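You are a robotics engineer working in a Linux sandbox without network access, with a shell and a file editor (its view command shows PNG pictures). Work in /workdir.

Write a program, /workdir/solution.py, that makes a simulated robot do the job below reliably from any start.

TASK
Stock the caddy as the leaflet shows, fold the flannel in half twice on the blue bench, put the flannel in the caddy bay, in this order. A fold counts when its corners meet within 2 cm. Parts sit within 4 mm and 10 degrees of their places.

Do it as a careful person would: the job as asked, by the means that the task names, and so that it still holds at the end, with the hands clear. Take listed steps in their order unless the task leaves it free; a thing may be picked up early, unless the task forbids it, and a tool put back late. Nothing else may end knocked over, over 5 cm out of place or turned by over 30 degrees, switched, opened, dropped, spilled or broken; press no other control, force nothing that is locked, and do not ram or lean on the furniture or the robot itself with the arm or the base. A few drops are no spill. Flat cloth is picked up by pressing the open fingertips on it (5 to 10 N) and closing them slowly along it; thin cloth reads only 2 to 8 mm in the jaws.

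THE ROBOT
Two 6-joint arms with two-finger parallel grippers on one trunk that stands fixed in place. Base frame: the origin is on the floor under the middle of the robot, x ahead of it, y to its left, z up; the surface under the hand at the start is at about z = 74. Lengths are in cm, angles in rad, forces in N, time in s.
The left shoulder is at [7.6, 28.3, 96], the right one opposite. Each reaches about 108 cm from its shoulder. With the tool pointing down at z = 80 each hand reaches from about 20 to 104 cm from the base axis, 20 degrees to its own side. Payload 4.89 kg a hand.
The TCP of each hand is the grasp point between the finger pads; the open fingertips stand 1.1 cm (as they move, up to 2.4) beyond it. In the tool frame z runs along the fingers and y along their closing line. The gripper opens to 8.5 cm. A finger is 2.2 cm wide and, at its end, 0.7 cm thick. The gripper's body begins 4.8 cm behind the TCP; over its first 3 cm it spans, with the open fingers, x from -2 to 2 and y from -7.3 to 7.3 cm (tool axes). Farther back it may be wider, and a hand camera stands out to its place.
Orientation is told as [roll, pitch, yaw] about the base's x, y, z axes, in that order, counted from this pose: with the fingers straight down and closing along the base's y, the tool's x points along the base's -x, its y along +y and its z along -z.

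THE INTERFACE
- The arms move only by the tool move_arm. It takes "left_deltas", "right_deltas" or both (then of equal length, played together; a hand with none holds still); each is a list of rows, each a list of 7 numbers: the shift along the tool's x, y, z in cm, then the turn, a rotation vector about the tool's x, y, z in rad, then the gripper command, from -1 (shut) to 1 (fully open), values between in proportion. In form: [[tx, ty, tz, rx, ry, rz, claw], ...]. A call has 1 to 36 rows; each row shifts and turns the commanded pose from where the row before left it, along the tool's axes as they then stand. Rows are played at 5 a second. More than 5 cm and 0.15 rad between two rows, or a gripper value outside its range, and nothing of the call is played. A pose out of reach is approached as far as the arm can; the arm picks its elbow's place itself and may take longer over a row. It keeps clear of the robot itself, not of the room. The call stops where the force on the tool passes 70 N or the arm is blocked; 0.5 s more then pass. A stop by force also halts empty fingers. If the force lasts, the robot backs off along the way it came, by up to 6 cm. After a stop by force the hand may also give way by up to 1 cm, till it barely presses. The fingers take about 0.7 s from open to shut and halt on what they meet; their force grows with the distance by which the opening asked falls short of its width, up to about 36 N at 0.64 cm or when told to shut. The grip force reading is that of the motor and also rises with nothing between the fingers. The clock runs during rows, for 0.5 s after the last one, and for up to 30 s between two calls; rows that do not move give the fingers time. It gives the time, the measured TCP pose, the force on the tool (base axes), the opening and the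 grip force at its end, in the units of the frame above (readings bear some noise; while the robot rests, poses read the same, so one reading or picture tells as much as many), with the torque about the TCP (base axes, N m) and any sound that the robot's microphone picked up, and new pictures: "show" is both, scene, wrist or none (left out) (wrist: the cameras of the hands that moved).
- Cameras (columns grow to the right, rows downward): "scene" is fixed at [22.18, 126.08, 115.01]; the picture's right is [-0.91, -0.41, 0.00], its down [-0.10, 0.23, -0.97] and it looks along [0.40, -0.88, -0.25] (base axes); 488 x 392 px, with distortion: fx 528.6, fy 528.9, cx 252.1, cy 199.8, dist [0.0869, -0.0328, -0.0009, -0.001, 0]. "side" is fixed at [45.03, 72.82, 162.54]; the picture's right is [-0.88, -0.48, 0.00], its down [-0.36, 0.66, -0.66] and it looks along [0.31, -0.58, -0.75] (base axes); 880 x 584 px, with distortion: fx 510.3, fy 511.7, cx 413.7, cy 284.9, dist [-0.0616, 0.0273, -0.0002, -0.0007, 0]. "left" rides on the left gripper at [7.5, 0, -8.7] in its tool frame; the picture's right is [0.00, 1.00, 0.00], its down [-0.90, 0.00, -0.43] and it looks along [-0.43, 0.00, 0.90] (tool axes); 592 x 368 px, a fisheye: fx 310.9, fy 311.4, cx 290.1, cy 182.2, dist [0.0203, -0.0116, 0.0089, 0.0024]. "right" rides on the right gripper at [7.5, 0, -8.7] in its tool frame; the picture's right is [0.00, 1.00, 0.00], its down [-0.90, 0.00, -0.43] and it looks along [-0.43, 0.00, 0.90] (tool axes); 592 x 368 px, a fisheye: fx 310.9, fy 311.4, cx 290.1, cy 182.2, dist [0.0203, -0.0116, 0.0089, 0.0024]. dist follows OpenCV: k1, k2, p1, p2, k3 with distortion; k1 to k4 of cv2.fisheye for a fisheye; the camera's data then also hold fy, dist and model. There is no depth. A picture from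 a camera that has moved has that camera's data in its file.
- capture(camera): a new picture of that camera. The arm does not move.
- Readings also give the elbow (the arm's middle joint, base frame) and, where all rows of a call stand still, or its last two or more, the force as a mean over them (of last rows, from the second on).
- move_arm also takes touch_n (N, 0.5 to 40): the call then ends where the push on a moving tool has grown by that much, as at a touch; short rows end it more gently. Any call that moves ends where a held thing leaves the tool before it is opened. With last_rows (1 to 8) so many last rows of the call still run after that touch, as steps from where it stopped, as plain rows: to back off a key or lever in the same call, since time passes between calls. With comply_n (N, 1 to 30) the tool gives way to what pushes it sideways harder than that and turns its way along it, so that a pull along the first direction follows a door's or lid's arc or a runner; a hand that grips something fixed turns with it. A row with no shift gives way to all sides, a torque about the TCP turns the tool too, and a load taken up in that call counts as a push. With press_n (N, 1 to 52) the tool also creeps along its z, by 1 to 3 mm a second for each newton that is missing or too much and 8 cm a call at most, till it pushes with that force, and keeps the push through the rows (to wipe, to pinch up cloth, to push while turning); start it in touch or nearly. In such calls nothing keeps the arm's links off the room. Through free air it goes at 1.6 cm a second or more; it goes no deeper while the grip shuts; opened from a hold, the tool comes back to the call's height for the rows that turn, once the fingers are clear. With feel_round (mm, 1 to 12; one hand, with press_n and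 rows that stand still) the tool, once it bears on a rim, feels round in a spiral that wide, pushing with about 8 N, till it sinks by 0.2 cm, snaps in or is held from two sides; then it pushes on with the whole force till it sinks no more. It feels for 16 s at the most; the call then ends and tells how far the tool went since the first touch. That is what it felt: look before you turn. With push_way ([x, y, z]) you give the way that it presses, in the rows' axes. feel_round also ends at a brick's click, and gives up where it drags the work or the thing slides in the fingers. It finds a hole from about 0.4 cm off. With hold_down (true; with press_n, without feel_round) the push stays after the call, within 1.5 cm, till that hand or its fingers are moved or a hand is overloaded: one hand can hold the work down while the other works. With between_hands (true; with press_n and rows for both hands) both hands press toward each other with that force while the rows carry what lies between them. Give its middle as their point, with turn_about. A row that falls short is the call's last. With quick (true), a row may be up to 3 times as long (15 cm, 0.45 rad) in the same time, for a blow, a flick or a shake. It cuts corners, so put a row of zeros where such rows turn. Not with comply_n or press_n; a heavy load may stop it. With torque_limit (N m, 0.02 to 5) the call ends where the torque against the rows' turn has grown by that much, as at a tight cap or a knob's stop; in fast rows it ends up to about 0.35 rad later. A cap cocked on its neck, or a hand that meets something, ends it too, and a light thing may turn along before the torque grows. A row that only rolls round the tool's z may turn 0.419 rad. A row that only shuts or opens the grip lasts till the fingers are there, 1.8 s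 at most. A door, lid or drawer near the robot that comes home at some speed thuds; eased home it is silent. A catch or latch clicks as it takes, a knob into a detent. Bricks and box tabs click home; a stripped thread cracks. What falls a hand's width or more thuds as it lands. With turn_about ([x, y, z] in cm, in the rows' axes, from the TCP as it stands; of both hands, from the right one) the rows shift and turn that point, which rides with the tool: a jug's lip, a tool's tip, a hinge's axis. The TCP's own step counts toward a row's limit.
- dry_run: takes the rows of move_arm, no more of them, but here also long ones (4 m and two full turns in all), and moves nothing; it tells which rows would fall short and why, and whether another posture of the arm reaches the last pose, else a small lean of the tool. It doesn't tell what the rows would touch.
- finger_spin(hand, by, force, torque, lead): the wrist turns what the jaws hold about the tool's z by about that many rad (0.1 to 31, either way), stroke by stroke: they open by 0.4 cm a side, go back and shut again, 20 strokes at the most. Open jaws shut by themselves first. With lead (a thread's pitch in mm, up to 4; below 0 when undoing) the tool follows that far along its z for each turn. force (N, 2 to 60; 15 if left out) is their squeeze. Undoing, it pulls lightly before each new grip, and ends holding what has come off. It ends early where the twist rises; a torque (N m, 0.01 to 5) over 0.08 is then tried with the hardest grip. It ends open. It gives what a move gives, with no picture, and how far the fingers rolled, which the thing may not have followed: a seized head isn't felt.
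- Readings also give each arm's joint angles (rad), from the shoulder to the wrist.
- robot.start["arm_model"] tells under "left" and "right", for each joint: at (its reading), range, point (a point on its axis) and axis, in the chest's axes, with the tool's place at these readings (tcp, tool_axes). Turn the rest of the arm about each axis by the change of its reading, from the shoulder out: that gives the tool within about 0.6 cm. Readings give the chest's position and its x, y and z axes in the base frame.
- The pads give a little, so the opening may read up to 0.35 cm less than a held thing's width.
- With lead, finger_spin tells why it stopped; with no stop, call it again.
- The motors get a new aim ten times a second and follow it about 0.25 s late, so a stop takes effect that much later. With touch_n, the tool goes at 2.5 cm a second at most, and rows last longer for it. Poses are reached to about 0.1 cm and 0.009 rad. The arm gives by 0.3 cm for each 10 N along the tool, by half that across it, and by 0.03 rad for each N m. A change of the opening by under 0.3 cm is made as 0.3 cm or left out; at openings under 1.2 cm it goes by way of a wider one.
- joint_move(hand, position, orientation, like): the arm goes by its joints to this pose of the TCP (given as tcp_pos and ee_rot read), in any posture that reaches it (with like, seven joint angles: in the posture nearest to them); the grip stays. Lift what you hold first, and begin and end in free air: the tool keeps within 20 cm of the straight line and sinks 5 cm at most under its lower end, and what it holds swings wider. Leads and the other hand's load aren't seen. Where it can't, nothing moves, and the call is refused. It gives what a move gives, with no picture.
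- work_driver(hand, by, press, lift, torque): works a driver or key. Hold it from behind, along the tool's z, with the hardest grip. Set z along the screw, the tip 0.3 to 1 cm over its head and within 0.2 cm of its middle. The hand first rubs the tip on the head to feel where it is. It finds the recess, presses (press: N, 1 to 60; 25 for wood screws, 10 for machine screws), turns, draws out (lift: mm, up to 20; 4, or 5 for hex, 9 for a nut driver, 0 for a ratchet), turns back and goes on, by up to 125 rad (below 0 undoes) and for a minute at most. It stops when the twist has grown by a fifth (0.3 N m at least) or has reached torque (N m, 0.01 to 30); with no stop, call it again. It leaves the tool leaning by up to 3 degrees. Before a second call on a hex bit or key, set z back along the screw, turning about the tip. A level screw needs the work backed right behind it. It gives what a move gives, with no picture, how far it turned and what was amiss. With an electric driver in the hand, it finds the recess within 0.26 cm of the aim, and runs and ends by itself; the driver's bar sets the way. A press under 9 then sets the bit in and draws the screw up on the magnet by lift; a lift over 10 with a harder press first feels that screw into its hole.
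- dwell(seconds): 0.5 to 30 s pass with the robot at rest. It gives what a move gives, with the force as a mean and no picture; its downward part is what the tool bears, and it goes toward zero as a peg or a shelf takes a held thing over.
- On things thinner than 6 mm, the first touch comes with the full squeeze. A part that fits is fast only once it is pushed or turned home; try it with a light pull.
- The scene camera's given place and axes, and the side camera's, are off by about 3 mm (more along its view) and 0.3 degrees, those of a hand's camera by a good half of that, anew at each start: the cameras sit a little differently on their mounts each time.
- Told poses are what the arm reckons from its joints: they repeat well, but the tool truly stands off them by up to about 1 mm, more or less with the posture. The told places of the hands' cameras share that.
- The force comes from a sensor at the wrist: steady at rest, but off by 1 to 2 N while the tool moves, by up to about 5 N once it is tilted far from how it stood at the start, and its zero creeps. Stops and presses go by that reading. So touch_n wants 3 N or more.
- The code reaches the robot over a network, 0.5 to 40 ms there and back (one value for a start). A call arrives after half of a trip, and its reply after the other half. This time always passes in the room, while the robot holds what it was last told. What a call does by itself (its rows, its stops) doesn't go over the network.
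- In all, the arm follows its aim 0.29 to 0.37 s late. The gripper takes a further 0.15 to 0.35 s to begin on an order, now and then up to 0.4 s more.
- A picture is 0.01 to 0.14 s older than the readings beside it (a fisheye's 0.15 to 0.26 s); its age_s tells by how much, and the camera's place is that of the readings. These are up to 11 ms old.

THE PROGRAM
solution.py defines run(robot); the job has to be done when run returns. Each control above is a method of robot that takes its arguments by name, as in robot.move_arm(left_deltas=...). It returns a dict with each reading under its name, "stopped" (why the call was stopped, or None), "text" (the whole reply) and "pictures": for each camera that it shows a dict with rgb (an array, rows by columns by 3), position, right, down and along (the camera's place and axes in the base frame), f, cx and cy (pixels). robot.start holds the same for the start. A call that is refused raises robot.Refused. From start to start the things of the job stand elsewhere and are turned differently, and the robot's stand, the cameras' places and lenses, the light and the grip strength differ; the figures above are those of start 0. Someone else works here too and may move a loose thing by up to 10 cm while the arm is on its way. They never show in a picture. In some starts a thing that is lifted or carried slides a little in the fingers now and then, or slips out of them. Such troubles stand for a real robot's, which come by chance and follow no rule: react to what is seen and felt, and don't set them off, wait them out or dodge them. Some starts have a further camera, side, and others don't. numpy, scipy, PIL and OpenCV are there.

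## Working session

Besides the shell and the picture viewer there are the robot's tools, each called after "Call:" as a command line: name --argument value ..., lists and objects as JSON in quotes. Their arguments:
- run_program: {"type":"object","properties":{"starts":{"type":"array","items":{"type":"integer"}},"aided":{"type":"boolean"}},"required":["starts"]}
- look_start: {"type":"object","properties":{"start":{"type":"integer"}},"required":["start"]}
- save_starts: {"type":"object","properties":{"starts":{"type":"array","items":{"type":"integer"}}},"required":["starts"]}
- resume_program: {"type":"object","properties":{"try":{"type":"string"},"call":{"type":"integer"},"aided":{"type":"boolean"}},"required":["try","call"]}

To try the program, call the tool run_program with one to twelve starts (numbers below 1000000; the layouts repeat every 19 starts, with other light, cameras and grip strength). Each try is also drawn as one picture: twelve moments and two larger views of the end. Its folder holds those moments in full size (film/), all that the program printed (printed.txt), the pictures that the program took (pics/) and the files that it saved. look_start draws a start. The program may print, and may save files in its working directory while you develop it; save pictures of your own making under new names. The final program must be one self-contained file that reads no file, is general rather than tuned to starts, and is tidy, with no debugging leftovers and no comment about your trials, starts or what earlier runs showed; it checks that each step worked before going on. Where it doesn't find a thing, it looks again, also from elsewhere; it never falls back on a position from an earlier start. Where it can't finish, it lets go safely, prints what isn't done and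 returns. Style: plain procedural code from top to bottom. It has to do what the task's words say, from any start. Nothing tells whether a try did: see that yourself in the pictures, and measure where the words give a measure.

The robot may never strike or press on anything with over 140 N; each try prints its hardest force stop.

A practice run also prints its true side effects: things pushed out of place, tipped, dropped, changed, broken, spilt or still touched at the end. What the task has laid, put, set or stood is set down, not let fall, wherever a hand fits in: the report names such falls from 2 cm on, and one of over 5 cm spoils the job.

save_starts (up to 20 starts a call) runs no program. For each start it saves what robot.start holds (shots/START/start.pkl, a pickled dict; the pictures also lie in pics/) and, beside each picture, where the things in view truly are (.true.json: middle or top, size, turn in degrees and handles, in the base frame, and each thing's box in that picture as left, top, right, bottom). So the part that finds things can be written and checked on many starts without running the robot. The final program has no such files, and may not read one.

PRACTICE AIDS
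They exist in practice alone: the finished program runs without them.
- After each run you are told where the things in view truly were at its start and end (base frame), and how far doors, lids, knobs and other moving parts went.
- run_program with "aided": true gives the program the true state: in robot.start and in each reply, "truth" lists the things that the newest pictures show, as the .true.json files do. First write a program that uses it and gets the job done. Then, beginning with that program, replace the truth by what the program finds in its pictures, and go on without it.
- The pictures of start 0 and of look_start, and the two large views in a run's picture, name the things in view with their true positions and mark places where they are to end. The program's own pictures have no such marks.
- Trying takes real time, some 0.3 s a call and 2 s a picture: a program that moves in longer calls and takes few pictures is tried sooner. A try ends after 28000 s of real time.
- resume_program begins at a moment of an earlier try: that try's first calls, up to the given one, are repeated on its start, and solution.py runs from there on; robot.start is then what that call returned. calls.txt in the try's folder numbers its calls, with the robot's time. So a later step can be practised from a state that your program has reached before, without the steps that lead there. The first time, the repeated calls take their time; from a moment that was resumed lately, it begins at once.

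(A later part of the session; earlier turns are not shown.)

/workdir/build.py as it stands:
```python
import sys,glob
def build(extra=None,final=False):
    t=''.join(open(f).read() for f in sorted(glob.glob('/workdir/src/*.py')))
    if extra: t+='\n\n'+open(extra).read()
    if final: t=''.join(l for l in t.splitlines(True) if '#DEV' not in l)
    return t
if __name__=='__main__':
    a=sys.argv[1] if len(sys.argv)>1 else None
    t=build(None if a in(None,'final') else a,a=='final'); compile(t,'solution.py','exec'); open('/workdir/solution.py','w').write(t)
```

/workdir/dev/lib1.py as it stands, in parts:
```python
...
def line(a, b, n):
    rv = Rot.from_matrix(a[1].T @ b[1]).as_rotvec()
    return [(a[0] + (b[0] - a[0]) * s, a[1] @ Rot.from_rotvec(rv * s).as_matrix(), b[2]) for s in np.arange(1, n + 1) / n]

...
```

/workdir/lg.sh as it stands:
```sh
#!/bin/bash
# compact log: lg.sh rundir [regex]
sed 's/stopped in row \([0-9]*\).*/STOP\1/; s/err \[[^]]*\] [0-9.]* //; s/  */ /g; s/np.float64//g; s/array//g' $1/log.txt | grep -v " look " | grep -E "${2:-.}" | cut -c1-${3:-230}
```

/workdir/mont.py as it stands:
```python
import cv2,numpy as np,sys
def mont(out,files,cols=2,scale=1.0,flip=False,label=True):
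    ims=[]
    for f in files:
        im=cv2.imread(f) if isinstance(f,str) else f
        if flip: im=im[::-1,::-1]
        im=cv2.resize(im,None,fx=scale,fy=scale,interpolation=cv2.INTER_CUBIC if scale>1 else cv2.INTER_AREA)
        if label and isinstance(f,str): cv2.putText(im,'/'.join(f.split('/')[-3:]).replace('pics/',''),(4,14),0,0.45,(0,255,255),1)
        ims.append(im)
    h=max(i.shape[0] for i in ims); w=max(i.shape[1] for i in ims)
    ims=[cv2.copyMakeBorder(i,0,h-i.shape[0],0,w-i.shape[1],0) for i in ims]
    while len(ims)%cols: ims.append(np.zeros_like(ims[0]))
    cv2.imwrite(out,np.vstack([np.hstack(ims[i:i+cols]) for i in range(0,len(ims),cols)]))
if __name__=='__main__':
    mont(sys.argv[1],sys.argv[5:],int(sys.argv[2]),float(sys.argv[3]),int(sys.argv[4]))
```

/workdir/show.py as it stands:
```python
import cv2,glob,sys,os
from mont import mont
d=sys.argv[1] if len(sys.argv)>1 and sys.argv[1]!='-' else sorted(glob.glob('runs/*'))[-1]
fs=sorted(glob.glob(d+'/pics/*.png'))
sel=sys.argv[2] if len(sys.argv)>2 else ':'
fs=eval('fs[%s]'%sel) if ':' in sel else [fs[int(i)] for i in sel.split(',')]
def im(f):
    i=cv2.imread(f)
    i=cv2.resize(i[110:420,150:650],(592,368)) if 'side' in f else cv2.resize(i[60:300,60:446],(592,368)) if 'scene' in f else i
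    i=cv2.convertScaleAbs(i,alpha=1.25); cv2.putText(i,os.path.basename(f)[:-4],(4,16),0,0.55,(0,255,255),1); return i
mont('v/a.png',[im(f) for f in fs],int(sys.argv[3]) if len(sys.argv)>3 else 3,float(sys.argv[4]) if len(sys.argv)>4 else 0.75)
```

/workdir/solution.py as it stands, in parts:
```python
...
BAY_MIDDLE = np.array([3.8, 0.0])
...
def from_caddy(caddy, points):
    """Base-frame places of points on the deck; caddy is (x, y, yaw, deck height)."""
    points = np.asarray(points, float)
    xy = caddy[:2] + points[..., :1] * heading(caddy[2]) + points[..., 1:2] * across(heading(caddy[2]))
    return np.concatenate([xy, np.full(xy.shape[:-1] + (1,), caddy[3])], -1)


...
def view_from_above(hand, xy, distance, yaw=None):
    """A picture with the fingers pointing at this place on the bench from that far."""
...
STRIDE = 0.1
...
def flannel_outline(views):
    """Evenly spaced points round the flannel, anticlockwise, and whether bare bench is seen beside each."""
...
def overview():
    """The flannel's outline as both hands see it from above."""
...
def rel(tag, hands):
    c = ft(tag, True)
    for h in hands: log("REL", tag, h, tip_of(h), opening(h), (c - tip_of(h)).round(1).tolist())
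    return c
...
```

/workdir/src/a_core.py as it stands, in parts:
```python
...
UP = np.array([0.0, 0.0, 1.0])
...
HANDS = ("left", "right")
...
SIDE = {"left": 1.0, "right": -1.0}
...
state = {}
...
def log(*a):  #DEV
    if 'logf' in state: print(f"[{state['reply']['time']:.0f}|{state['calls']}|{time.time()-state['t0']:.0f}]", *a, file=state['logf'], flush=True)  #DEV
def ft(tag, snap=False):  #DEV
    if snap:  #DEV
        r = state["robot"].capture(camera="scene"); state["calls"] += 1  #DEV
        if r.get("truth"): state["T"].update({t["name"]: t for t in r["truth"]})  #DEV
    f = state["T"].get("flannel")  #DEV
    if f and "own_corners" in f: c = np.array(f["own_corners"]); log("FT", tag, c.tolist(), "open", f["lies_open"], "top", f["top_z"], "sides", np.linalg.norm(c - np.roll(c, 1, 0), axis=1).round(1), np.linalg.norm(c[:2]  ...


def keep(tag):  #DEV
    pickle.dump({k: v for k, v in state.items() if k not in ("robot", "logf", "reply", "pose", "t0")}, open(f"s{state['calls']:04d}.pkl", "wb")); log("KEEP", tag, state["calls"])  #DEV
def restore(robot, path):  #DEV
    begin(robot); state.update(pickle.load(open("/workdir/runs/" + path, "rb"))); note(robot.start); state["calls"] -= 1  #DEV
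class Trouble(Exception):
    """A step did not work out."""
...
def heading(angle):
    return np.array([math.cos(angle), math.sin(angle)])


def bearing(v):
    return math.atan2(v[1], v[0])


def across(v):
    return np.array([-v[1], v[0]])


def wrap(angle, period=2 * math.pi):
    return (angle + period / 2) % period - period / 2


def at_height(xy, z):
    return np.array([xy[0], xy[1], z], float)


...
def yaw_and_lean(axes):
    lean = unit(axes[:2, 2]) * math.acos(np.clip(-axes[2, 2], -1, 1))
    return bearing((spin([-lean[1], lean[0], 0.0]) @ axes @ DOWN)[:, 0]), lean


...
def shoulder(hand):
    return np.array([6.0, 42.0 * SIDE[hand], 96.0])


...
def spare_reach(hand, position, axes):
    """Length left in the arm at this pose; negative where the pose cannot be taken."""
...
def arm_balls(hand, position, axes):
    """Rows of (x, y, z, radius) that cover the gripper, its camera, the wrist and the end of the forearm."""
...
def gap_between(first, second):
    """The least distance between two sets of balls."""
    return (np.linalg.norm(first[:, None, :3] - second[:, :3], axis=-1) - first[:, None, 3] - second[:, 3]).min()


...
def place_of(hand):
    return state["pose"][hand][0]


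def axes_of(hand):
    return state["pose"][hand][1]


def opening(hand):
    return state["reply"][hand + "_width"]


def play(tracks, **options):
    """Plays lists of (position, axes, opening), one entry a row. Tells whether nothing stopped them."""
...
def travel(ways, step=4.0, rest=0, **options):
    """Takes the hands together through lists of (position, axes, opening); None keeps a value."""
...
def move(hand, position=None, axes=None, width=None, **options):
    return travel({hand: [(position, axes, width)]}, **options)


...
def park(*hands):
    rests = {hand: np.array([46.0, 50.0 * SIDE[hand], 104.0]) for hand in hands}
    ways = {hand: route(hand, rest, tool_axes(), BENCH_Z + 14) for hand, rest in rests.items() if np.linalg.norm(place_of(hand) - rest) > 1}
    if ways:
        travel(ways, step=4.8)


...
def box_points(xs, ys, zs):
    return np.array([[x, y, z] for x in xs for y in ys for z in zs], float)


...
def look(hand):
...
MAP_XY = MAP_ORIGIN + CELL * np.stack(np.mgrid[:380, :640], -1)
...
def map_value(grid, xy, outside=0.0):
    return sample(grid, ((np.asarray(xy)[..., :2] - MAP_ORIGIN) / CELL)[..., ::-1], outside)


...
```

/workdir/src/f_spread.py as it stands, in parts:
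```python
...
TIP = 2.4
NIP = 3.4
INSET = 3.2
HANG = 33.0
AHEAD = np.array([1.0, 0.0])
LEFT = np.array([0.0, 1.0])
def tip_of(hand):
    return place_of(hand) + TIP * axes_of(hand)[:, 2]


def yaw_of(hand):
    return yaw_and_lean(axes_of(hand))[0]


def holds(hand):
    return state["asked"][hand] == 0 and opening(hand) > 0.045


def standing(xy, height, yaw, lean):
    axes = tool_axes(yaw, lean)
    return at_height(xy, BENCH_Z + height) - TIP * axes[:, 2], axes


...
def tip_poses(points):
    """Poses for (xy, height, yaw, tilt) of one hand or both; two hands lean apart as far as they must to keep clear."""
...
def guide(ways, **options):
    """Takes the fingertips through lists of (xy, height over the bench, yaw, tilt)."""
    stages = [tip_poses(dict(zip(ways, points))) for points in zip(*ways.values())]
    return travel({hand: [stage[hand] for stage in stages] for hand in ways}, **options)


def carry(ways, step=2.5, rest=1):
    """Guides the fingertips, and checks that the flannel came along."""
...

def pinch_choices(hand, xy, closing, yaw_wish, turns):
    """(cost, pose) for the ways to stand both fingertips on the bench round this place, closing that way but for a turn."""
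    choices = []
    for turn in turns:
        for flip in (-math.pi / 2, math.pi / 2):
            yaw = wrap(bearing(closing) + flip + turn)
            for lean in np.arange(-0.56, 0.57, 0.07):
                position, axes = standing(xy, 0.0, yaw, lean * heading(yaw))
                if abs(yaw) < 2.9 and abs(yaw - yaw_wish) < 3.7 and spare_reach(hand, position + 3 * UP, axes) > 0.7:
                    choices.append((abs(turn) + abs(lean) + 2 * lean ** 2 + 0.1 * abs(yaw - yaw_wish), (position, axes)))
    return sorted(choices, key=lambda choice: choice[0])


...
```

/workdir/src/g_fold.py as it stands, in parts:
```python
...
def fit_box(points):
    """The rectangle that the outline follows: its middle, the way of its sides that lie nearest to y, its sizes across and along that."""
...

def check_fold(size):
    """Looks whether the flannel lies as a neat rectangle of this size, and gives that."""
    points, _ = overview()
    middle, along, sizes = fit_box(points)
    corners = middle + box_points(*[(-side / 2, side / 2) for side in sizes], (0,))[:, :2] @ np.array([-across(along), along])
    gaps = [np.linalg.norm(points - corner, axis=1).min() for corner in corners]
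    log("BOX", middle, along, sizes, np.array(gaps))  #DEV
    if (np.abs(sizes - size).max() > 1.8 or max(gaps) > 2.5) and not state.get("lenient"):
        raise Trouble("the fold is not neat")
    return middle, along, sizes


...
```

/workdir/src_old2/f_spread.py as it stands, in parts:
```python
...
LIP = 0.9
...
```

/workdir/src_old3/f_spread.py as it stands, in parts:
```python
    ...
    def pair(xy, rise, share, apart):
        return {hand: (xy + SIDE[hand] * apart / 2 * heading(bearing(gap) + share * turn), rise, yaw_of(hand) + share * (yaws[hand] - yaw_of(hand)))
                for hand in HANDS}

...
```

View /workdir/v/a.png

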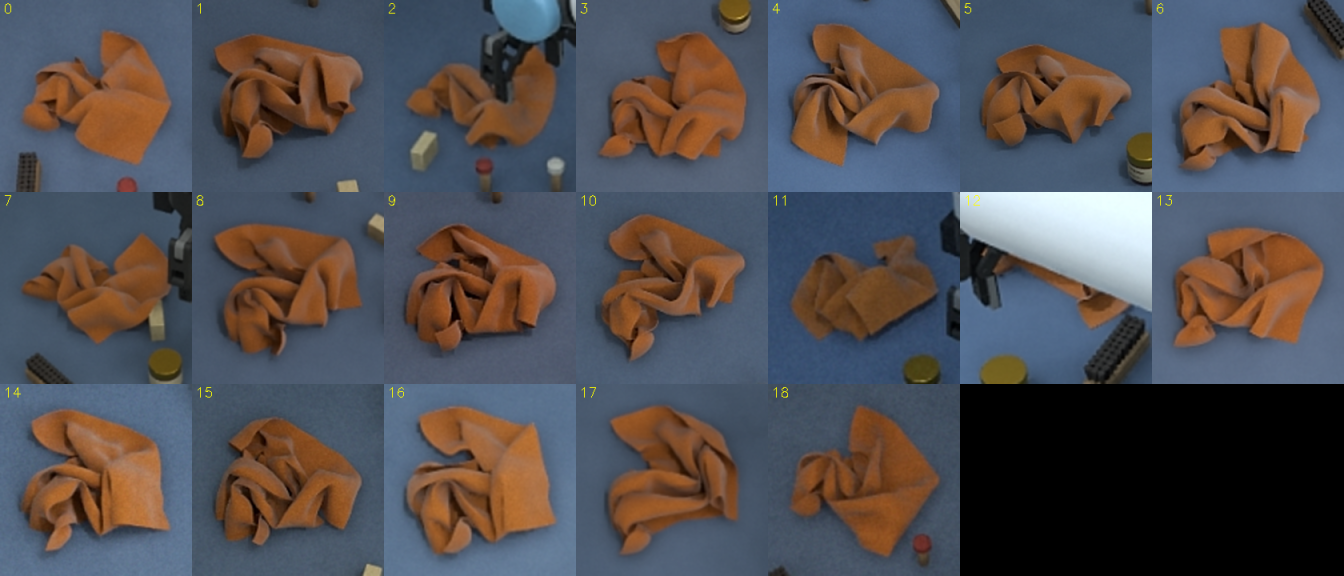

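```bash
cd /workdir && cp -r src src_old4 && git init -q . 2>/dev/null; python3 - <<'E'
s=open('src/f_spread.py').read()
head=s[:s.index('def pinch_choices')]
head=head.replace('NIP = 3.4\nINSET = 3.2\nHANG = 33.0\n','NIP = 3.6\nLIP = 0.75\nLAYER = 0.11\n')
new=head+'''def pinch_choices(hand, xy, inward, yaw_wish, turns, slope):
    """(cost, pose) for the ways to stand both fingertips round this place, closing along `inward` but for a turn."""
    choices = []
    for turn in turns:
        for flip in (-math.pi / 2, math.pi / 2):
            yaw = wrap(bearing(inward) + flip + turn)
            for lean in np.arange(-0.56, 0.57, 0.07):
                position, axes = standing(xy, 0.0, yaw, lean * heading(yaw) + slope * inward)
                if abs(yaw) < 2.9 and abs(yaw - yaw_wish) < 3.7 and spare_reach(hand, position + 3 * UP, axes) > 0.7:
                    choices.append((abs(turn) + abs(lean) + 2 * lean ** 2 + 0.1 * abs(yaw - yaw_wish), (position, axes)))
    return sorted(choices, key=lambda choice: choice[0])


def plan_pinch(spots, yaw_wishes, nip=NIP, layers=1, turns=(0.0,)):
    """The cheapest way to pinch the flannel's edge at (xy, way inward) with one hand or both, as (cost, poses).

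    One fingertip comes down on the bench just outside the edge, the other on the cloth.
    """
    tips = np.array([xy - LIP * inward for xy, inward in spots.values()])
    room = np.minimum(map_value(state["room"], tips), 3.0 * map_value(state["inside"], tips))
    crowding = 0.4 * np.maximum(5.0 - room, 0).sum() if room.min() > 1.2 else math.inf
    choices = {hand: pinch_choices(hand, xy + (nip / 2 - LIP) * inward, inward, yaw_wishes[hand], turns, layers * LAYER / nip)[:40]
               for hand, (xy, inward) in spots.items()}
    if len(spots) == 1:
        return next(((cost + crowding, {hand: pose}) for hand in spots for cost, pose in choices[hand]), (math.inf, None))
    left, right = ([(cost, pose, arm_balls(hand, *pose)) for cost, pose in choices[hand]] for hand in HANDS)
    for first, second in sorted(((first, second) for first in left for second in right), key=lambda pair: pair[0][0] + pair[1][0]):
        if gap_between(first[2], second[2]) > 1.5:
            return first[0] + second[0] + crowding, {"left": first[1], "right": second[1]}
    return math.inf, None


def pinch(poses, width, press):
    """Presses the open fingertips on the cloth and closes them slowly. Gives the hands that caught none of it."""
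    for hand, (position, axes) in poses.items():
        move(hand, position - 0.6 * UP, axes, step=0.3, touch_n=3.0)
    hs = {h: round(place_of(h)[2] - poses[h][0][2], 2) for h in poses}  #DEV
    widths = [width, width, *np.arange(width, 0.8, -0.35), 0.0, 0.0]
    play({hand: [(*state["pose"][hand], opened) for opened in widths] for hand in poses}, press_n=press)
    for h in poses: log("PINCH", h, tip_of(h)[:2], width, "h", hs[h], "w", opening(h), state["reply"][h + "_grip_force"], "ypl", np.r_[yaw_and_lean(axes_of(h))])  #DEV
    return [hand for hand in poses if not holds(hand)]


def come_over(poses, width, height):
    """Brings the open hands, each from its own side, to `height` above these poses."""
    aside = 7.0 * (len(poses) - 1) * np.array([0, 1, 0])
    first = tip_poses({hand: (position + TIP * axes[:, 2] + SIDE[hand] * aside, height + 7.0, *yaw_and_lean(axes))
                       for hand, (position, axes) in poses.items()})
    if not travel({hand: [(*first[hand], width), (position + height * UP, axes)] for hand, (position, axes) in poses.items()}, step=3.5, rest=2):
        raise Trouble("an arm was stopped on its way to the flannel")


def edge_shift(hand, xy, inward):
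    """Looks how far inward of this place the flannel's edge really is."""
    points, real = flannel_outline([look(hand)])
    depth, aside = (points - xy) @ inward, (points - xy) @ across(inward)
    near = real & (np.abs(depth) < 2.0) & (np.abs(aside) < 1.2)
    if near.sum() < 8:
        raise Trouble("the flannel is not where it was")
    log("edge shift", hand, depth[near].min().round(2), np.median(depth[near]).round(2))  #DEV
    return np.percentile(depth[near], 20)


def take(spots, poses, nip=NIP, press=7.0):
    """Pinches the flannel's edge with each of these hands, a second time harder where the first catches nothing."""
    if poses is None:
        raise Trouble("the flannel is out of reach")
    come_over(poses, nip, 6.5)
    poses = {hand: (position + at_height(edge_shift(hand, *spots[hand]) * spots[hand][1], 0.0), axes) for hand, (position, axes) in poses.items()}
    travel({hand: [(position + 2.5 * UP,)] for hand, (position, _) in poses.items()}, step=1.5)
    missed = pinch(poses, nip, press)
    if missed:
        travel({hand: [(place_of(hand) + 1.5 * UP,), (None, None, nip + 1.0)] for hand in missed}, step=1.5, rest=2)
        missed = pinch({hand: poses[hand] for hand in missed}, nip + 1.0, press + 3.0)
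    if missed:
        raise Trouble("the fingers did not catch the flannel")


def release(*hands):
    """Opens the fingers and draws them back off the cloth."""
    travel({hand: [(None, None, 1.4), (place_of(hand) + 0.4 * UP, None, 2.8)] for hand in hands}, rest=3)
    travel({hand: [(place_of(hand) - 3.0 * axes_of(hand)[:, 2] + UP,)] for hand in hands}, step=1.8)
    aside = 6.0 * (len(hands) - 1)
    guide({hand: [(tip_of(hand)[:2] + aside * SIDE[hand] * LEFT, 13.0, yaw_of(hand), 0.0)] for hand in hands}, step=2.5)


def best_place(footprint, sweep, reached):
    """Where a footprint lies clear and on the bench, with a clear sweep, and each hand reaches its point of it; as (score, xy)."""
    places = MAP_XY[::4, ::4].reshape(-1, 2)
    places = places[map_value(state["inside"], places, -9.0) > 0]
    room = map_value(state["room"], places[:, None] + np.vstack([footprint, sweep]), 9.0).min(1)
    inside = map_value(state["inside"], places[:, None] + footprint, -9.0).min(1)
    far = np.max([np.linalg.norm(places + offset - shoulder(hand)[:2], axis=1) for hand, offset in reached], 0)
    score = np.minimum(room, 5.0) + 2 * np.minimum(inside, 3.0) - 0.02 * far - 0.05 * np.abs(places[:, 1]) - 0.2 * np.maximum(far - 88, 0) - 2 * np.maximum(far - 101, 0)
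    log("place", places[score.argmax()], "room %.1f inside %.1f far %.0f" % (room[score.argmax()], inside[score.argmax()], far[score.argmax()]))  #DEV
    return score.max(), places[score.argmax()]


def strip(way, runs, half_widths):
    """Points that cover a shape which lies along `way` and has these half widths."""
    return np.array([run * way + side * across(way) for run in np.linspace(runs[0], runs[-1], 2 + int((runs[-1] - runs[0]) / 2))
                     for side in np.linspace(-1, 1, 11) * np.interp(run, runs, half_widths)])


def hold_of(hands, xy, angle):
    """How the hands hold an edge whose middle is at xy and whose cloth lies toward `angle`: (offset aside, yaw against it)."""
    return {hand: ((tip_of(hand)[:2] - xy) @ across(heading(angle)), yaw_of(hand) - angle) for hand in hands}


def swing(hold, stages, **options):
    """Carries the held edge through stages of (xy of its middle, height, angle of the way into the cloth, tilt)."""
    carry({hand: [(xy + aside * across(heading(angle)), height, np.clip(angle + yaw, -2.6, 2.6), tilt * heading(angle))
                  for xy, height, angle, tilt in stages] for hand, (aside, yaw) in hold.items()}, **options)


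def hang(hold, start, angle, goal, new_angle, height):
    """Lifts the held edge until the cloth hangs free, turns it and brings it to `goal`."""
    peeled = start + 0.3 * min(height, 22.0) * heading(angle)
    stages = [(start + 1.5 * heading(angle), 5.0, angle, 0.0), (peeled, min(height, 22.0), angle, 0.0)]
    stages += [(peeled + share * (goal - peeled), height + 2.0, angle + share * (new_angle - angle), 0.0) for share in (0.25, 0.5, 0.75, 1.0)]
    swing(hold, stages + [(goal, height, new_angle, 0.0)], rest=4)
    ft("hang", True)  #DEV
'''
open('src/f_handle.py','w').write(new)
import os; os.remove('src/f_spread.py')
s=open('src/g_fold.py').read()
head=s[:s.index('def check_fold')]
new=head+'''def sides_of(middle, along, sizes):
    """For each side of a rectangle: its middle, the way inward, the rectangle's length that way and the side's width."""
    return [(middle - sign * sizes[axis] / 2 * way, sign * way, sizes[axis], sizes[1 - axis])
            for axis, way in enumerate((-across(along), along)) for sign in (1, -1)]


def check_fold(length, width):
    """Looks whether the flannel lies as a neat rectangle of this size, and gives that."""
    points, _ = overview()
    middle, along, sizes = fit_box(points)
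    corners = middle + box_points(*[(-side / 2, side / 2) for side in sizes], (0,))[:, :2] @ np.array([-across(along), along])
    gaps = [np.linalg.norm(points - corner, axis=1).min() for corner in corners]
    log("BOX", middle, along, sizes, np.array(gaps), "wanted", length, width)  #DEV
    if (np.abs(np.sort(sizes) - sorted((length, width))).max() > 1.8 or max(gaps) > 2.5) and not state.get("lenient"):
        raise Trouble("the fold is not neat")
    return middle, along, sizes


def find_end(hands, xy, angle, width):
    """Looks for the end of the half that lies on the bench, near this guess. Gives its middle and the angle inward."""
    points, real = flannel_outline([look(hand) for hand in hands])
    tangents = np.roll(points, -8, 0) - np.roll(points, 8, 0)
    facing = np.arctan2(tangents[:, 1], tangents[:, 0]) + math.pi / 2
    for slack in (7.0, 2.0, 0.8):
        depth, aside = (points - xy) @ heading(angle), (points - xy) @ across(heading(angle))
        end = real & (np.abs(wrap(facing - angle)) < 0.4) & (np.abs(depth) < slack) & (np.abs(aside) < width / 2 + slack / 2)
        if end.sum() * STRIDE < width / 4:
            raise Trouble("the flannel's lower half does not lie straight")
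        offset, slope = least_squares(lambda line: line[0] + line[1] * aside[end] - depth[end], [np.median(depth[end]), 0.0],
                                      loss="soft_l1", f_scale=0.15).x
        flanks = [real & (np.abs(wrap(facing - angle + sign * math.pi / 2)) < 0.4) & (np.abs(depth - offset - 3.5) < 2.5)
                  & (np.abs(aside - sign * width / 2) < 4.0) for sign in (-1, 1)]
        shifts = [np.median(aside[flank] + slope * (depth[flank] - offset)) - sign * width / 2
                  for flank, sign in zip(flanks, (-1, 1)) if flank.sum() > 15]
        if not shifts:
            raise Trouble("the flannel's lower half does not lie straight")
        xy = xy + np.mean(shifts) * across(heading(angle)) + (offset + slope * np.mean(shifts)) * heading(angle)
        angle -= math.atan(slope)
    log("END", xy, round(angle, 3), "n", end.sum(), np.array(shifts), "corners", xy + width / 2 * across(heading(angle)), xy - width / 2 * across(heading(angle)))  #DEV
    return xy, angle


def fold(side, spots, poses, nip, angles):
    """Folds the flannel by one side: hangs it, drags the lower half onto the bench and brings the held half back over it."""
    edge, inward, length, width = side
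    take(spots, poses, nip)
    rel("pinched", spots)  #DEV
    tuck, angle = nip - LIP, bearing(inward)
    free, hold = length - tuck, hold_of(spots, edge, angle)
    plans = []
    for new_angle in angles:
        way = heading(new_angle)
        reached = [(hand, 0.74 * free * way + aside * across(way)) for hand, (aside, _) in hold.items()]
        plans.append((*best_place(strip(way, (-2.0, length / 2), (width / 2,) * 2), strip(way, (-5.0, 0.7 * free), (width / 2,) * 2),
                                  reached + [("right", 6.0 * way)]), angle + wrap(new_angle - angle)))
    _, end, new_angle = max(plans, key=lambda plan: plan[0] - abs(plan[2] - angle))
    way = heading(new_angle)
    state["flannel"] = end + length / 4 * way
    hang(hold, edge + tuck / 2 * inward, angle, end - 4.5 * way, new_angle, free + 2.8)
    swing(hold, [(end + run * free * way, height * free, new_angle, 0.0) for run, height in ((0.38, 0.6), (0.74, 0.33))], step=2.0)
    rel("laid", spots)  #DEV
    swing(hold, [(end + run * free * way, height * free, new_angle, 0.0) for run, height in ((0.55, 0.39), (0.36, 0.36))], step=1.5, rest=2)
    rel("half", spots)  #DEV
    end, new_angle = find_end(spots, end, new_angle, width)
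    way = heading(new_angle)
    swing(hold, [(end + (tuck + run) * way, height, new_angle, 0.0) for run, height in ((2.8, 6.5), (0.2, 3.0), (-0.3, 1.6), (0.0, 0.8))], step=1.0)
    rel("down", spots); [look(h) for h in spots]  #DEV
    release(*spots)
    return check_fold(length / 2, width), way


def first_fold(box):
    """Folds the flat sheet with both hands."""
    options = []
    for side in sides_of(*box):
        edge, inward, _, width = side
        if abs(inward[0]) > 0.6:
            ahead = np.sign(inward[0])
            spots = {hand: (edge + SIDE[hand] * ahead * (width / 2 - 4.2) * across(inward), inward) for hand in HANDS}
            cost, poses = plan_pinch(spots, {hand: -SIDE[hand] * math.pi / 2 for hand in HANDS})
            options.append((cost + 0.3 * (ahead < 0), side, spots, poses, [bearing(ahead * heading(slant)) for slant in (-0.2, 0.0, 0.2)]))
    _, side, spots, poses, angles = min(options, key=lambda option: option[0])
    return fold(side, spots, poses, NIP, angles)


def second_fold(box):
    """Folds the half sheet by one of its short sides, with one hand."""
    options = []
    for side in sides_of(*box):
        edge, inward, length, width = side
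        for hand in HANDS if length > width else ():
            cost, poses = plan_pinch({hand: (edge, inward)}, {hand: 0.0}, 4.2, 2)
            options.append((cost + 0.02 * abs(edge[1] - 30 * SIDE[hand]), side, {hand: (edge, inward)}, poses))
    _, side, spots, poses = min(options, key=lambda option: option[0])
    park(*[hand for hand in HANDS if hand not in spots])
    return fold(side, spots, poses, 4.2, [math.copysign(math.pi / 2, side[1][1]) + slant for slant in (-0.3, 0.0, 0.3)])


def put_in_bay(box, way, nip=5.0, press=6.0):
    """Takes the folded flannel by all layers of the side that lies against `way`, and lays it in the middle of the bay."""
    park("left")
    edge, inward, length, _ = max(sides_of(*box), key=lambda side: side[1] @ way)
    spots = {"right": (edge, inward)}
    take(spots, plan_pinch(spots, {"right": 0.0}, nip, 4)[1], nip, press)
    look("right"); rel("pinched", spots)  #DEV
    tuck, angle = nip - LIP, bearing(inward)
    free, hold = length - tuck, hold_of(spots, edge, angle)
    new_angle = min((angle + wrap(state["caddy"][2] + turn - angle) for turn in (math.pi, -math.pi / 2)), key=lambda new: abs(new + hold["right"][1] - 0.3))
    way = heading(new_angle)
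    end = from_caddy(state["caddy"], BAY_MIDDLE)[:2] - (length / 2 - tuck) * way
    swing(hold, [(edge + 4.0 * inward, 6.0, angle, 0.0)], step=1.0, rest=2)
    look("right"); rel("raised", spots)  #DEV
    hang(hold, edge + 4.0 * inward, angle, end + (free + 3.0) * way, new_angle, free + 7.0)
    swing(hold, [(end + run * way, height, new_angle, tilt) for run, height, tilt in (
        (free + 3.0, free + 2.0, 0.25), (0.55 * free + 2.0, 0.55 * free + 1.0, 0.3), (2.0, 3.2, 0.35), (0.0, 1.8, 0.35))], step=1.2)
    look("right"); rel("laid", spots)  #DEV
    release("right")
    view_from_above("right", from_caddy(state["caddy"], BAY_MIDDLE)[:2], 22.0)
    ft("END")  #DEV
'''
open('src/h_fold.py','w').write(new); os.remove('src/g_fold.py')
s=open('src/a_core.py').read()
s=s.replace('def keep(tag):  #DEV','''def rel(tag, hands):  #DEV
    c = ft(tag, True)  #DEV
    if c is not None: [log("REL", tag, h, tip_of(h), opening(h)) for h in hands]  #DEV
def keep(tag):  #DEV''')
s=s.replace('''np.linalg.norm(c[:2] - c[2:], axis=1).round(1)); return c''','''np.linalg.norm(c[:2] - c[2:], axis=1).round(1)); return c''')
open('src/a_core.py','w').write(s)
E
cat > dev/e24.py <<'E'
def run(robot):
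    restore(robot, "014_start0/s0309.pkl"); state["lenient"] = True
    try:
        box = fit_box(overview()[0]); log("box", box)
        box, way = first_fold(box); state["box"] = box, way; keep("fold1")
        box, way = second_fold(box); state["box"] = box, way; keep("fold2")
        put_in_bay(box, way)
    except Trouble as t:
        log("END", t); ft("trouble", True); look("right"); look("left")
E
rm -rf .git; python3 build.py dev/e24.py; python3 -m pyflakes solution.py 2>/dev/null | head
```

```text
(no output)
```

Call:
resume_program --try "014_start0" --call 309 --aided true

```text
start 0: the program ran to its end; ended at 579 s after 46 calls; force stops 0; side effects: flannel is still touched; picture: runs/026_start0/film.png
truly, at the start (base frame, cm): cream jar middle [77.6, 42.9, 76.3], turned -107.0 degrees; welt brush middle [89.7, 31.7, 75.9], turned -58.0 degrees; suede eraser middle [73.2, 13.4, 75.7], turned 69.0 degrees; white dauber middle [62.6, 19.9, 76.9], turned -127.0 degrees; red dauber middle [77.7, 27.4, 76.9], turned 180.0 degrees; flannel middle [91.1, 15.1, 75.8], its own corners [[97.4, 22.6, 74.4], [95.0, 13.3, 74.1], [95.9, 4.3, 76.1], [80.1, 21.1, 74.1]], 28% lying open; blue bench top [94.7, -9.7, 74.0], turned -90.0 degrees; caddy bay top [86.2, -43.2, 74.5], turned -90.0 degrees; dauber block middle [67.2, 7.3, 75.0], turned -90.0 degrees; shine caddy middle [82.4, -43.2, 75.5], turned -90.0 degrees
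truly, at the end (base frame, cm): cream jar middle [70.9, -35.3, 76.8], turned -137.0 degrees; welt brush middle [72.9, -44.5, 76.4], turned -90.0 degrees; suede eraser middle [68.9, -44.3, 76.2], turned 90.0 degrees; white dauber middle [69.0, -51.7, 77.3], turned -142.0 degrees; red dauber middle [72.9, -51.7, 77.3], turned 156.0 degrees; flannel middle [73.0, -13.5, 76.6], its own corners [[64.0, -22.5, 74.5], [65.8, -13.7, 81.4], [67.8, -11.1, 74.6], [72.2, -25.3, 75.7]], 34% lying open; blue bench top [94.7, -9.7, 74.0], turned -90.0 degrees; caddy bay top [86.2, -43.2, 74.5], turned -90.0 degrees; dauber block middle [67.2, 7.3, 75.0], turned -90.0 degrees; shine caddy middle [82.4, -43.2, 75.5], turned -90.0 degrees; laces middle [72.2, 66.5, 74.9], turned -85.0 degrees
```

```bash
cd /workdir; d=$(ls -d runs/* | tail -1); ./lg.sh $d "FT|REL|PINCH|END|BOX|edge|box|KEEP|STOP" 200; ls $d/pics | wc -l; python3 show.py - : 5 0.5
```

```text
[498|312|6] FT overview [[60.8, -2.1, 74.1], [63.5, -31.4, 74.1], [94.2, -27.7, 76.0], [92.7, -2.1, 76.3]] open 0.94 top 76.3 sides [32. 29.4 31. 25.6] [42.1 41.4]
[498|312|6] box (([ 77.94, -15.66]), ([-0.04, 1. ]), ([32.78, 27.95]))
[502|314|13] edge shift left -0.46 -0.43
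[502|315|15] edge shift right 0.76 0.86
[507|317|26] mv left [61.72 -6.46 76.38] ypl [-1.53 0.03 0. ] F [-0.2, -0.5, 0.8] M [-3.4 9.9 -1.7] w 3.61 0.4 STOP11
[509|318|38] mv right [ 63.72 -26.02 76.39] ypl [ 1.6 0.03 -0. ] F [-0.5, -0.2, 2.0] M [0. 0. 0.] w 3.56 0.1 STOP11
[518|319|81] PINCH left [61.89 -6.61] 3.6 h 0.0 w 0.25 35.6 ypl [-1.53 0.04 -0. ]
[518|319|81] PINCH right [ 63.86 -25.91] 3.6 h -0.01 w 0.25 7.6 ypl [1.61 0.03 0. ]
[518|320|82] FT pinched [[60.8, -2.8, 74.1], [62.6, -30.3, 75.0], [94.4, -28.0, 75.9], [92.2, -1.9, 76.3]] open 0.94 top 76.3 sides [31.5 27.6 31.9 26.2] [42. 41.]
[518|320|82] REL pinched left [61.89 -6.61 74.69] 0.25
[518|320|82] REL pinched right [ 63.86 -25.91 74.39] 0.25
[525|322|129] FT hang [[75.1, 13.7, 105.1], [72.3, -12.5, 106.6], [76.8, -14.5, 74.9], [74.8, 11.3, 74.7]] open 0.11 top 107.4 sides [30.5 26.4 32.1 25.9] [41.4 39.9]
[529|324|154] FT laid [[102.8, 13.5, 83.0], [99.2, -14.0, 83.6], [77.7, -15.9, 74.7], [75.3, 10.7, 74.1]] open 0.79 top 84.7 sides [29. 27.7 23.3 26.7] [39.5 35.7]
[529|324|154] REL laid left [101.12 9.69 83.87] 0.17
[529|324|154] REL laid right [101.12 -9.89 83.89] 0.2
[532|326|175] FT half [[88.5, 13.7, 84.1], [88.6, -14.1, 85.3], [77.7, -15.9, 74.7], [75.3, 10.7, 74.1]] open 0.59 top 86.1 sides [16.8 27.8 15.3 26.7] [32.9 30.3]
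[532|326|175] REL half left [89.79 9.63 84.79] 0.17
[532|326|175] REL half right [89.79 -9.66 84.83] 0.2
[532|328|179] END [74.49 -1.6 ] 0.064 n 268 [-0.42 0.42] corners [73.6 12.35] [ 75.38 -15.54]
[537|330|210] FT down [[74.6, 11.3, 75.1], [76.8, -15.4, 75.4], [77.3, -15.9, 74.5], [74.6, 10.3, 74.1]] open 0.49 top 76.4 sides [ 1.4 26.8 1.1 26.3] [27.3 25.8]
[537|330|210] REL down left [76.62 8.34 74.94] 0.17
[537|330|210] REL down right [ 77.97 -11.09 75.09] 0.2
[546|338|242] FT overview [[74.5, 11.6, 74.9], [76.7, -15.9, 75.3], [77.4, -15.9, 74.5], [74.6, 10.6, 74.1]] open 0.5 top 76.5 sides [ 1.3 27.6 1.1 26.7] [27.7 26.6]
[546|338|242] BOX [82.4 -1.98] [-0.07 1. ] [16.32 29.34] [1.51 1.07 0.25 0.29] wanted 16.38921821978378 27.950792605714003
[546|338|242] KEEP fold1 338
[552|341|252] edge shift right -0.06 -0.0
[556|343|264] mv right [ 83.4 -15.45 76.34] ypl [ 0.07 -0.01 0.05] F [0.2, -0.3, 1.4] M [ 0.5 7.1 -0.6] w 4.23 0.0 STOP11
[565|344|312] PINCH right [ 83.39 -15.24] 4.2 h -0.06 w 0.36 10.5 ypl [0.08 0. 0.05]
[565|345|313] FT pinched [[74.6, 10.1, 74.8], [78.2, -18.0, 75.8], [76.5, -17.4, 74.1], [74.9, 9.4, 74.1]] open 0.49 top 76.6 sides [ 1. 28.3 2.5 26.8] [27.6 27.7]
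[565|345|313] REL pinched right [ 83.39 -15.24 74.18] 0.36
[572|347|350] FT hang [[63.8, -23.5, 75.5], [65.5, -28.6, 101.7], [71.2, -28.7, 94.5], [67.8, -26.7, 75.2]] open 0.09 top 103.9 sides [ 5.1 26.7 9.2 19.7] [21. 26.7]
[576|349|374] FT laid [[64.0, -22.5, 74.5], [65.8, -4.0, 80.6], [68.7, -6.6, 75.2], [72.1, -25.3, 75.7]] open 0.42 top 84.1 sides [ 8.7 19.6 6.7 19. ] [16.6 22.7]
[576|349|374] REL laid right [70.21 -1.81 82.51] 0.31
[579|351|386] FT half [[64.0, -22.5, 74.5], [65.8, -13.7, 81.4], [67.8, -11.1, 74.6], [72.2, -25.3, 75.7]] open 0.34 top 85.0 sides [ 8.7 11.3 7.5 14.9] [12. 14.4]
[579|351|386] REL half right [ 70.04 -11.67 83.38] 0.31
[579|352|387] END the flannel's lower half does not lie straight
[579|353|388] FT trouble [[64.0, -22.5, 74.5], [65.8, -13.7, 81.4], [67.8, -11.1, 74.6], [72.2, -25.3, 75.7]] open 0.34 top 85.0 sides [ 8.7 11.3 7.5 14.9] [12. 14.4]
50
```

View /workdir/v/a.png

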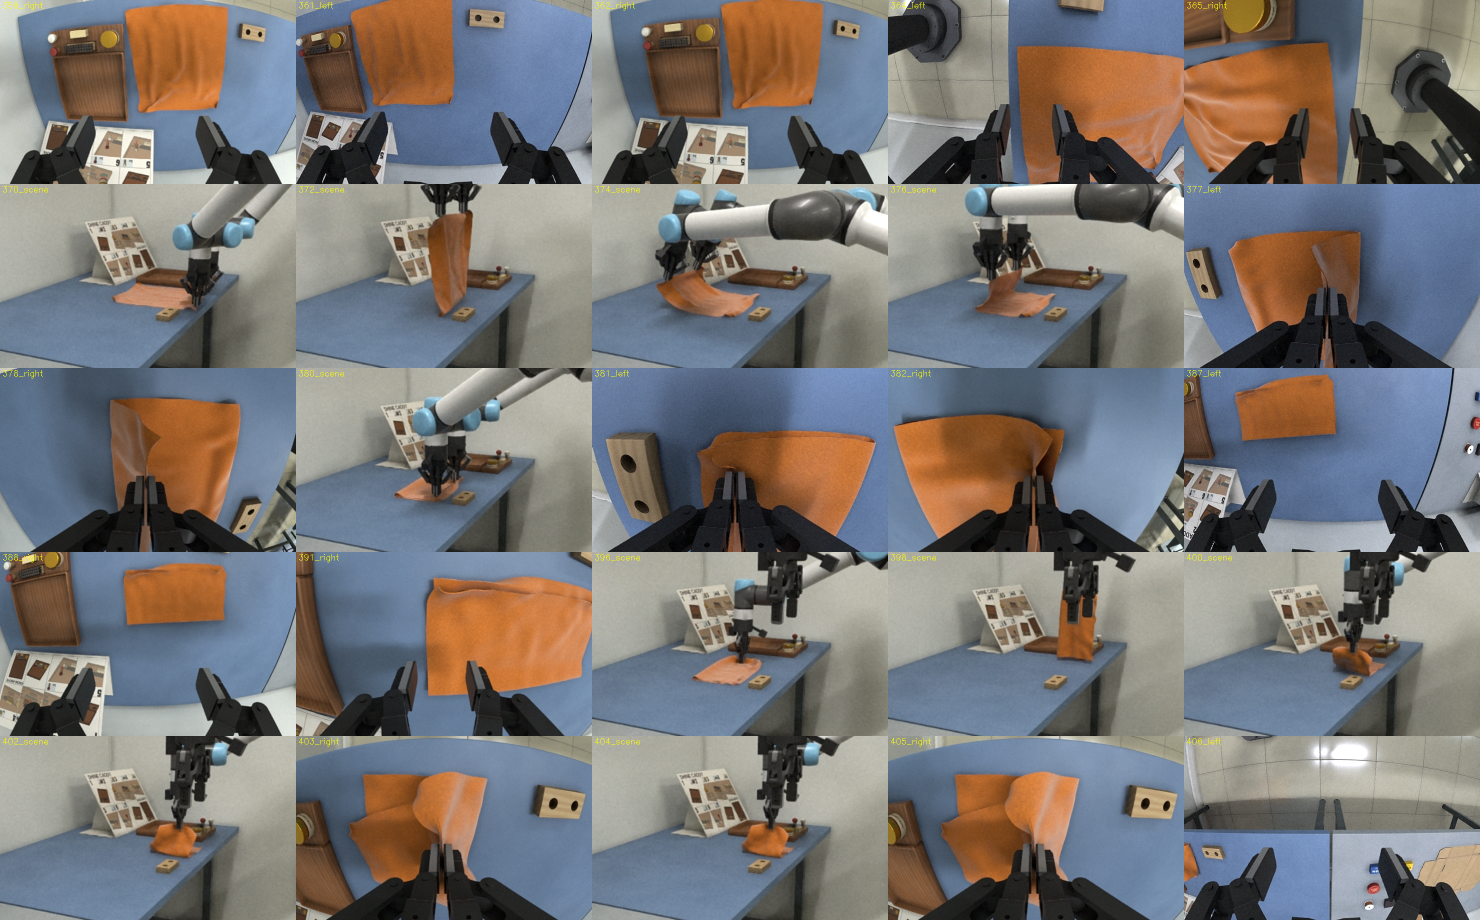

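```bash
cd /workdir && python3 - <<'E'
import cv2,glob
from mont import mont
d='runs/026_start0/pics/'
def c(n,box=None):
    i=cv2.imread(glob.glob(d+f'{n}_*.png')[0])
    if box: i=i[box[1]:box[3],box[0]:box[2]]
    return cv2.convertScaleAbs(cv2.resize(i,(592,368),interpolation=cv2.INTER_CUBIC),alpha=1.3)
mont('v/a.png',[c(391),c(403),c(398,(230,90,430,215)),c(400,(200,140,380,252))],2,1.0)
E
ls runs/026_start0/film
```

```text
00_497s.png
01_518s.png
02_525s.png
03_529s.png
04_532s.png
05_537s.png
06_565s.png
07_572s.png
08_576s.png
09_579s.png
10_579s.png
11_579s.png
```

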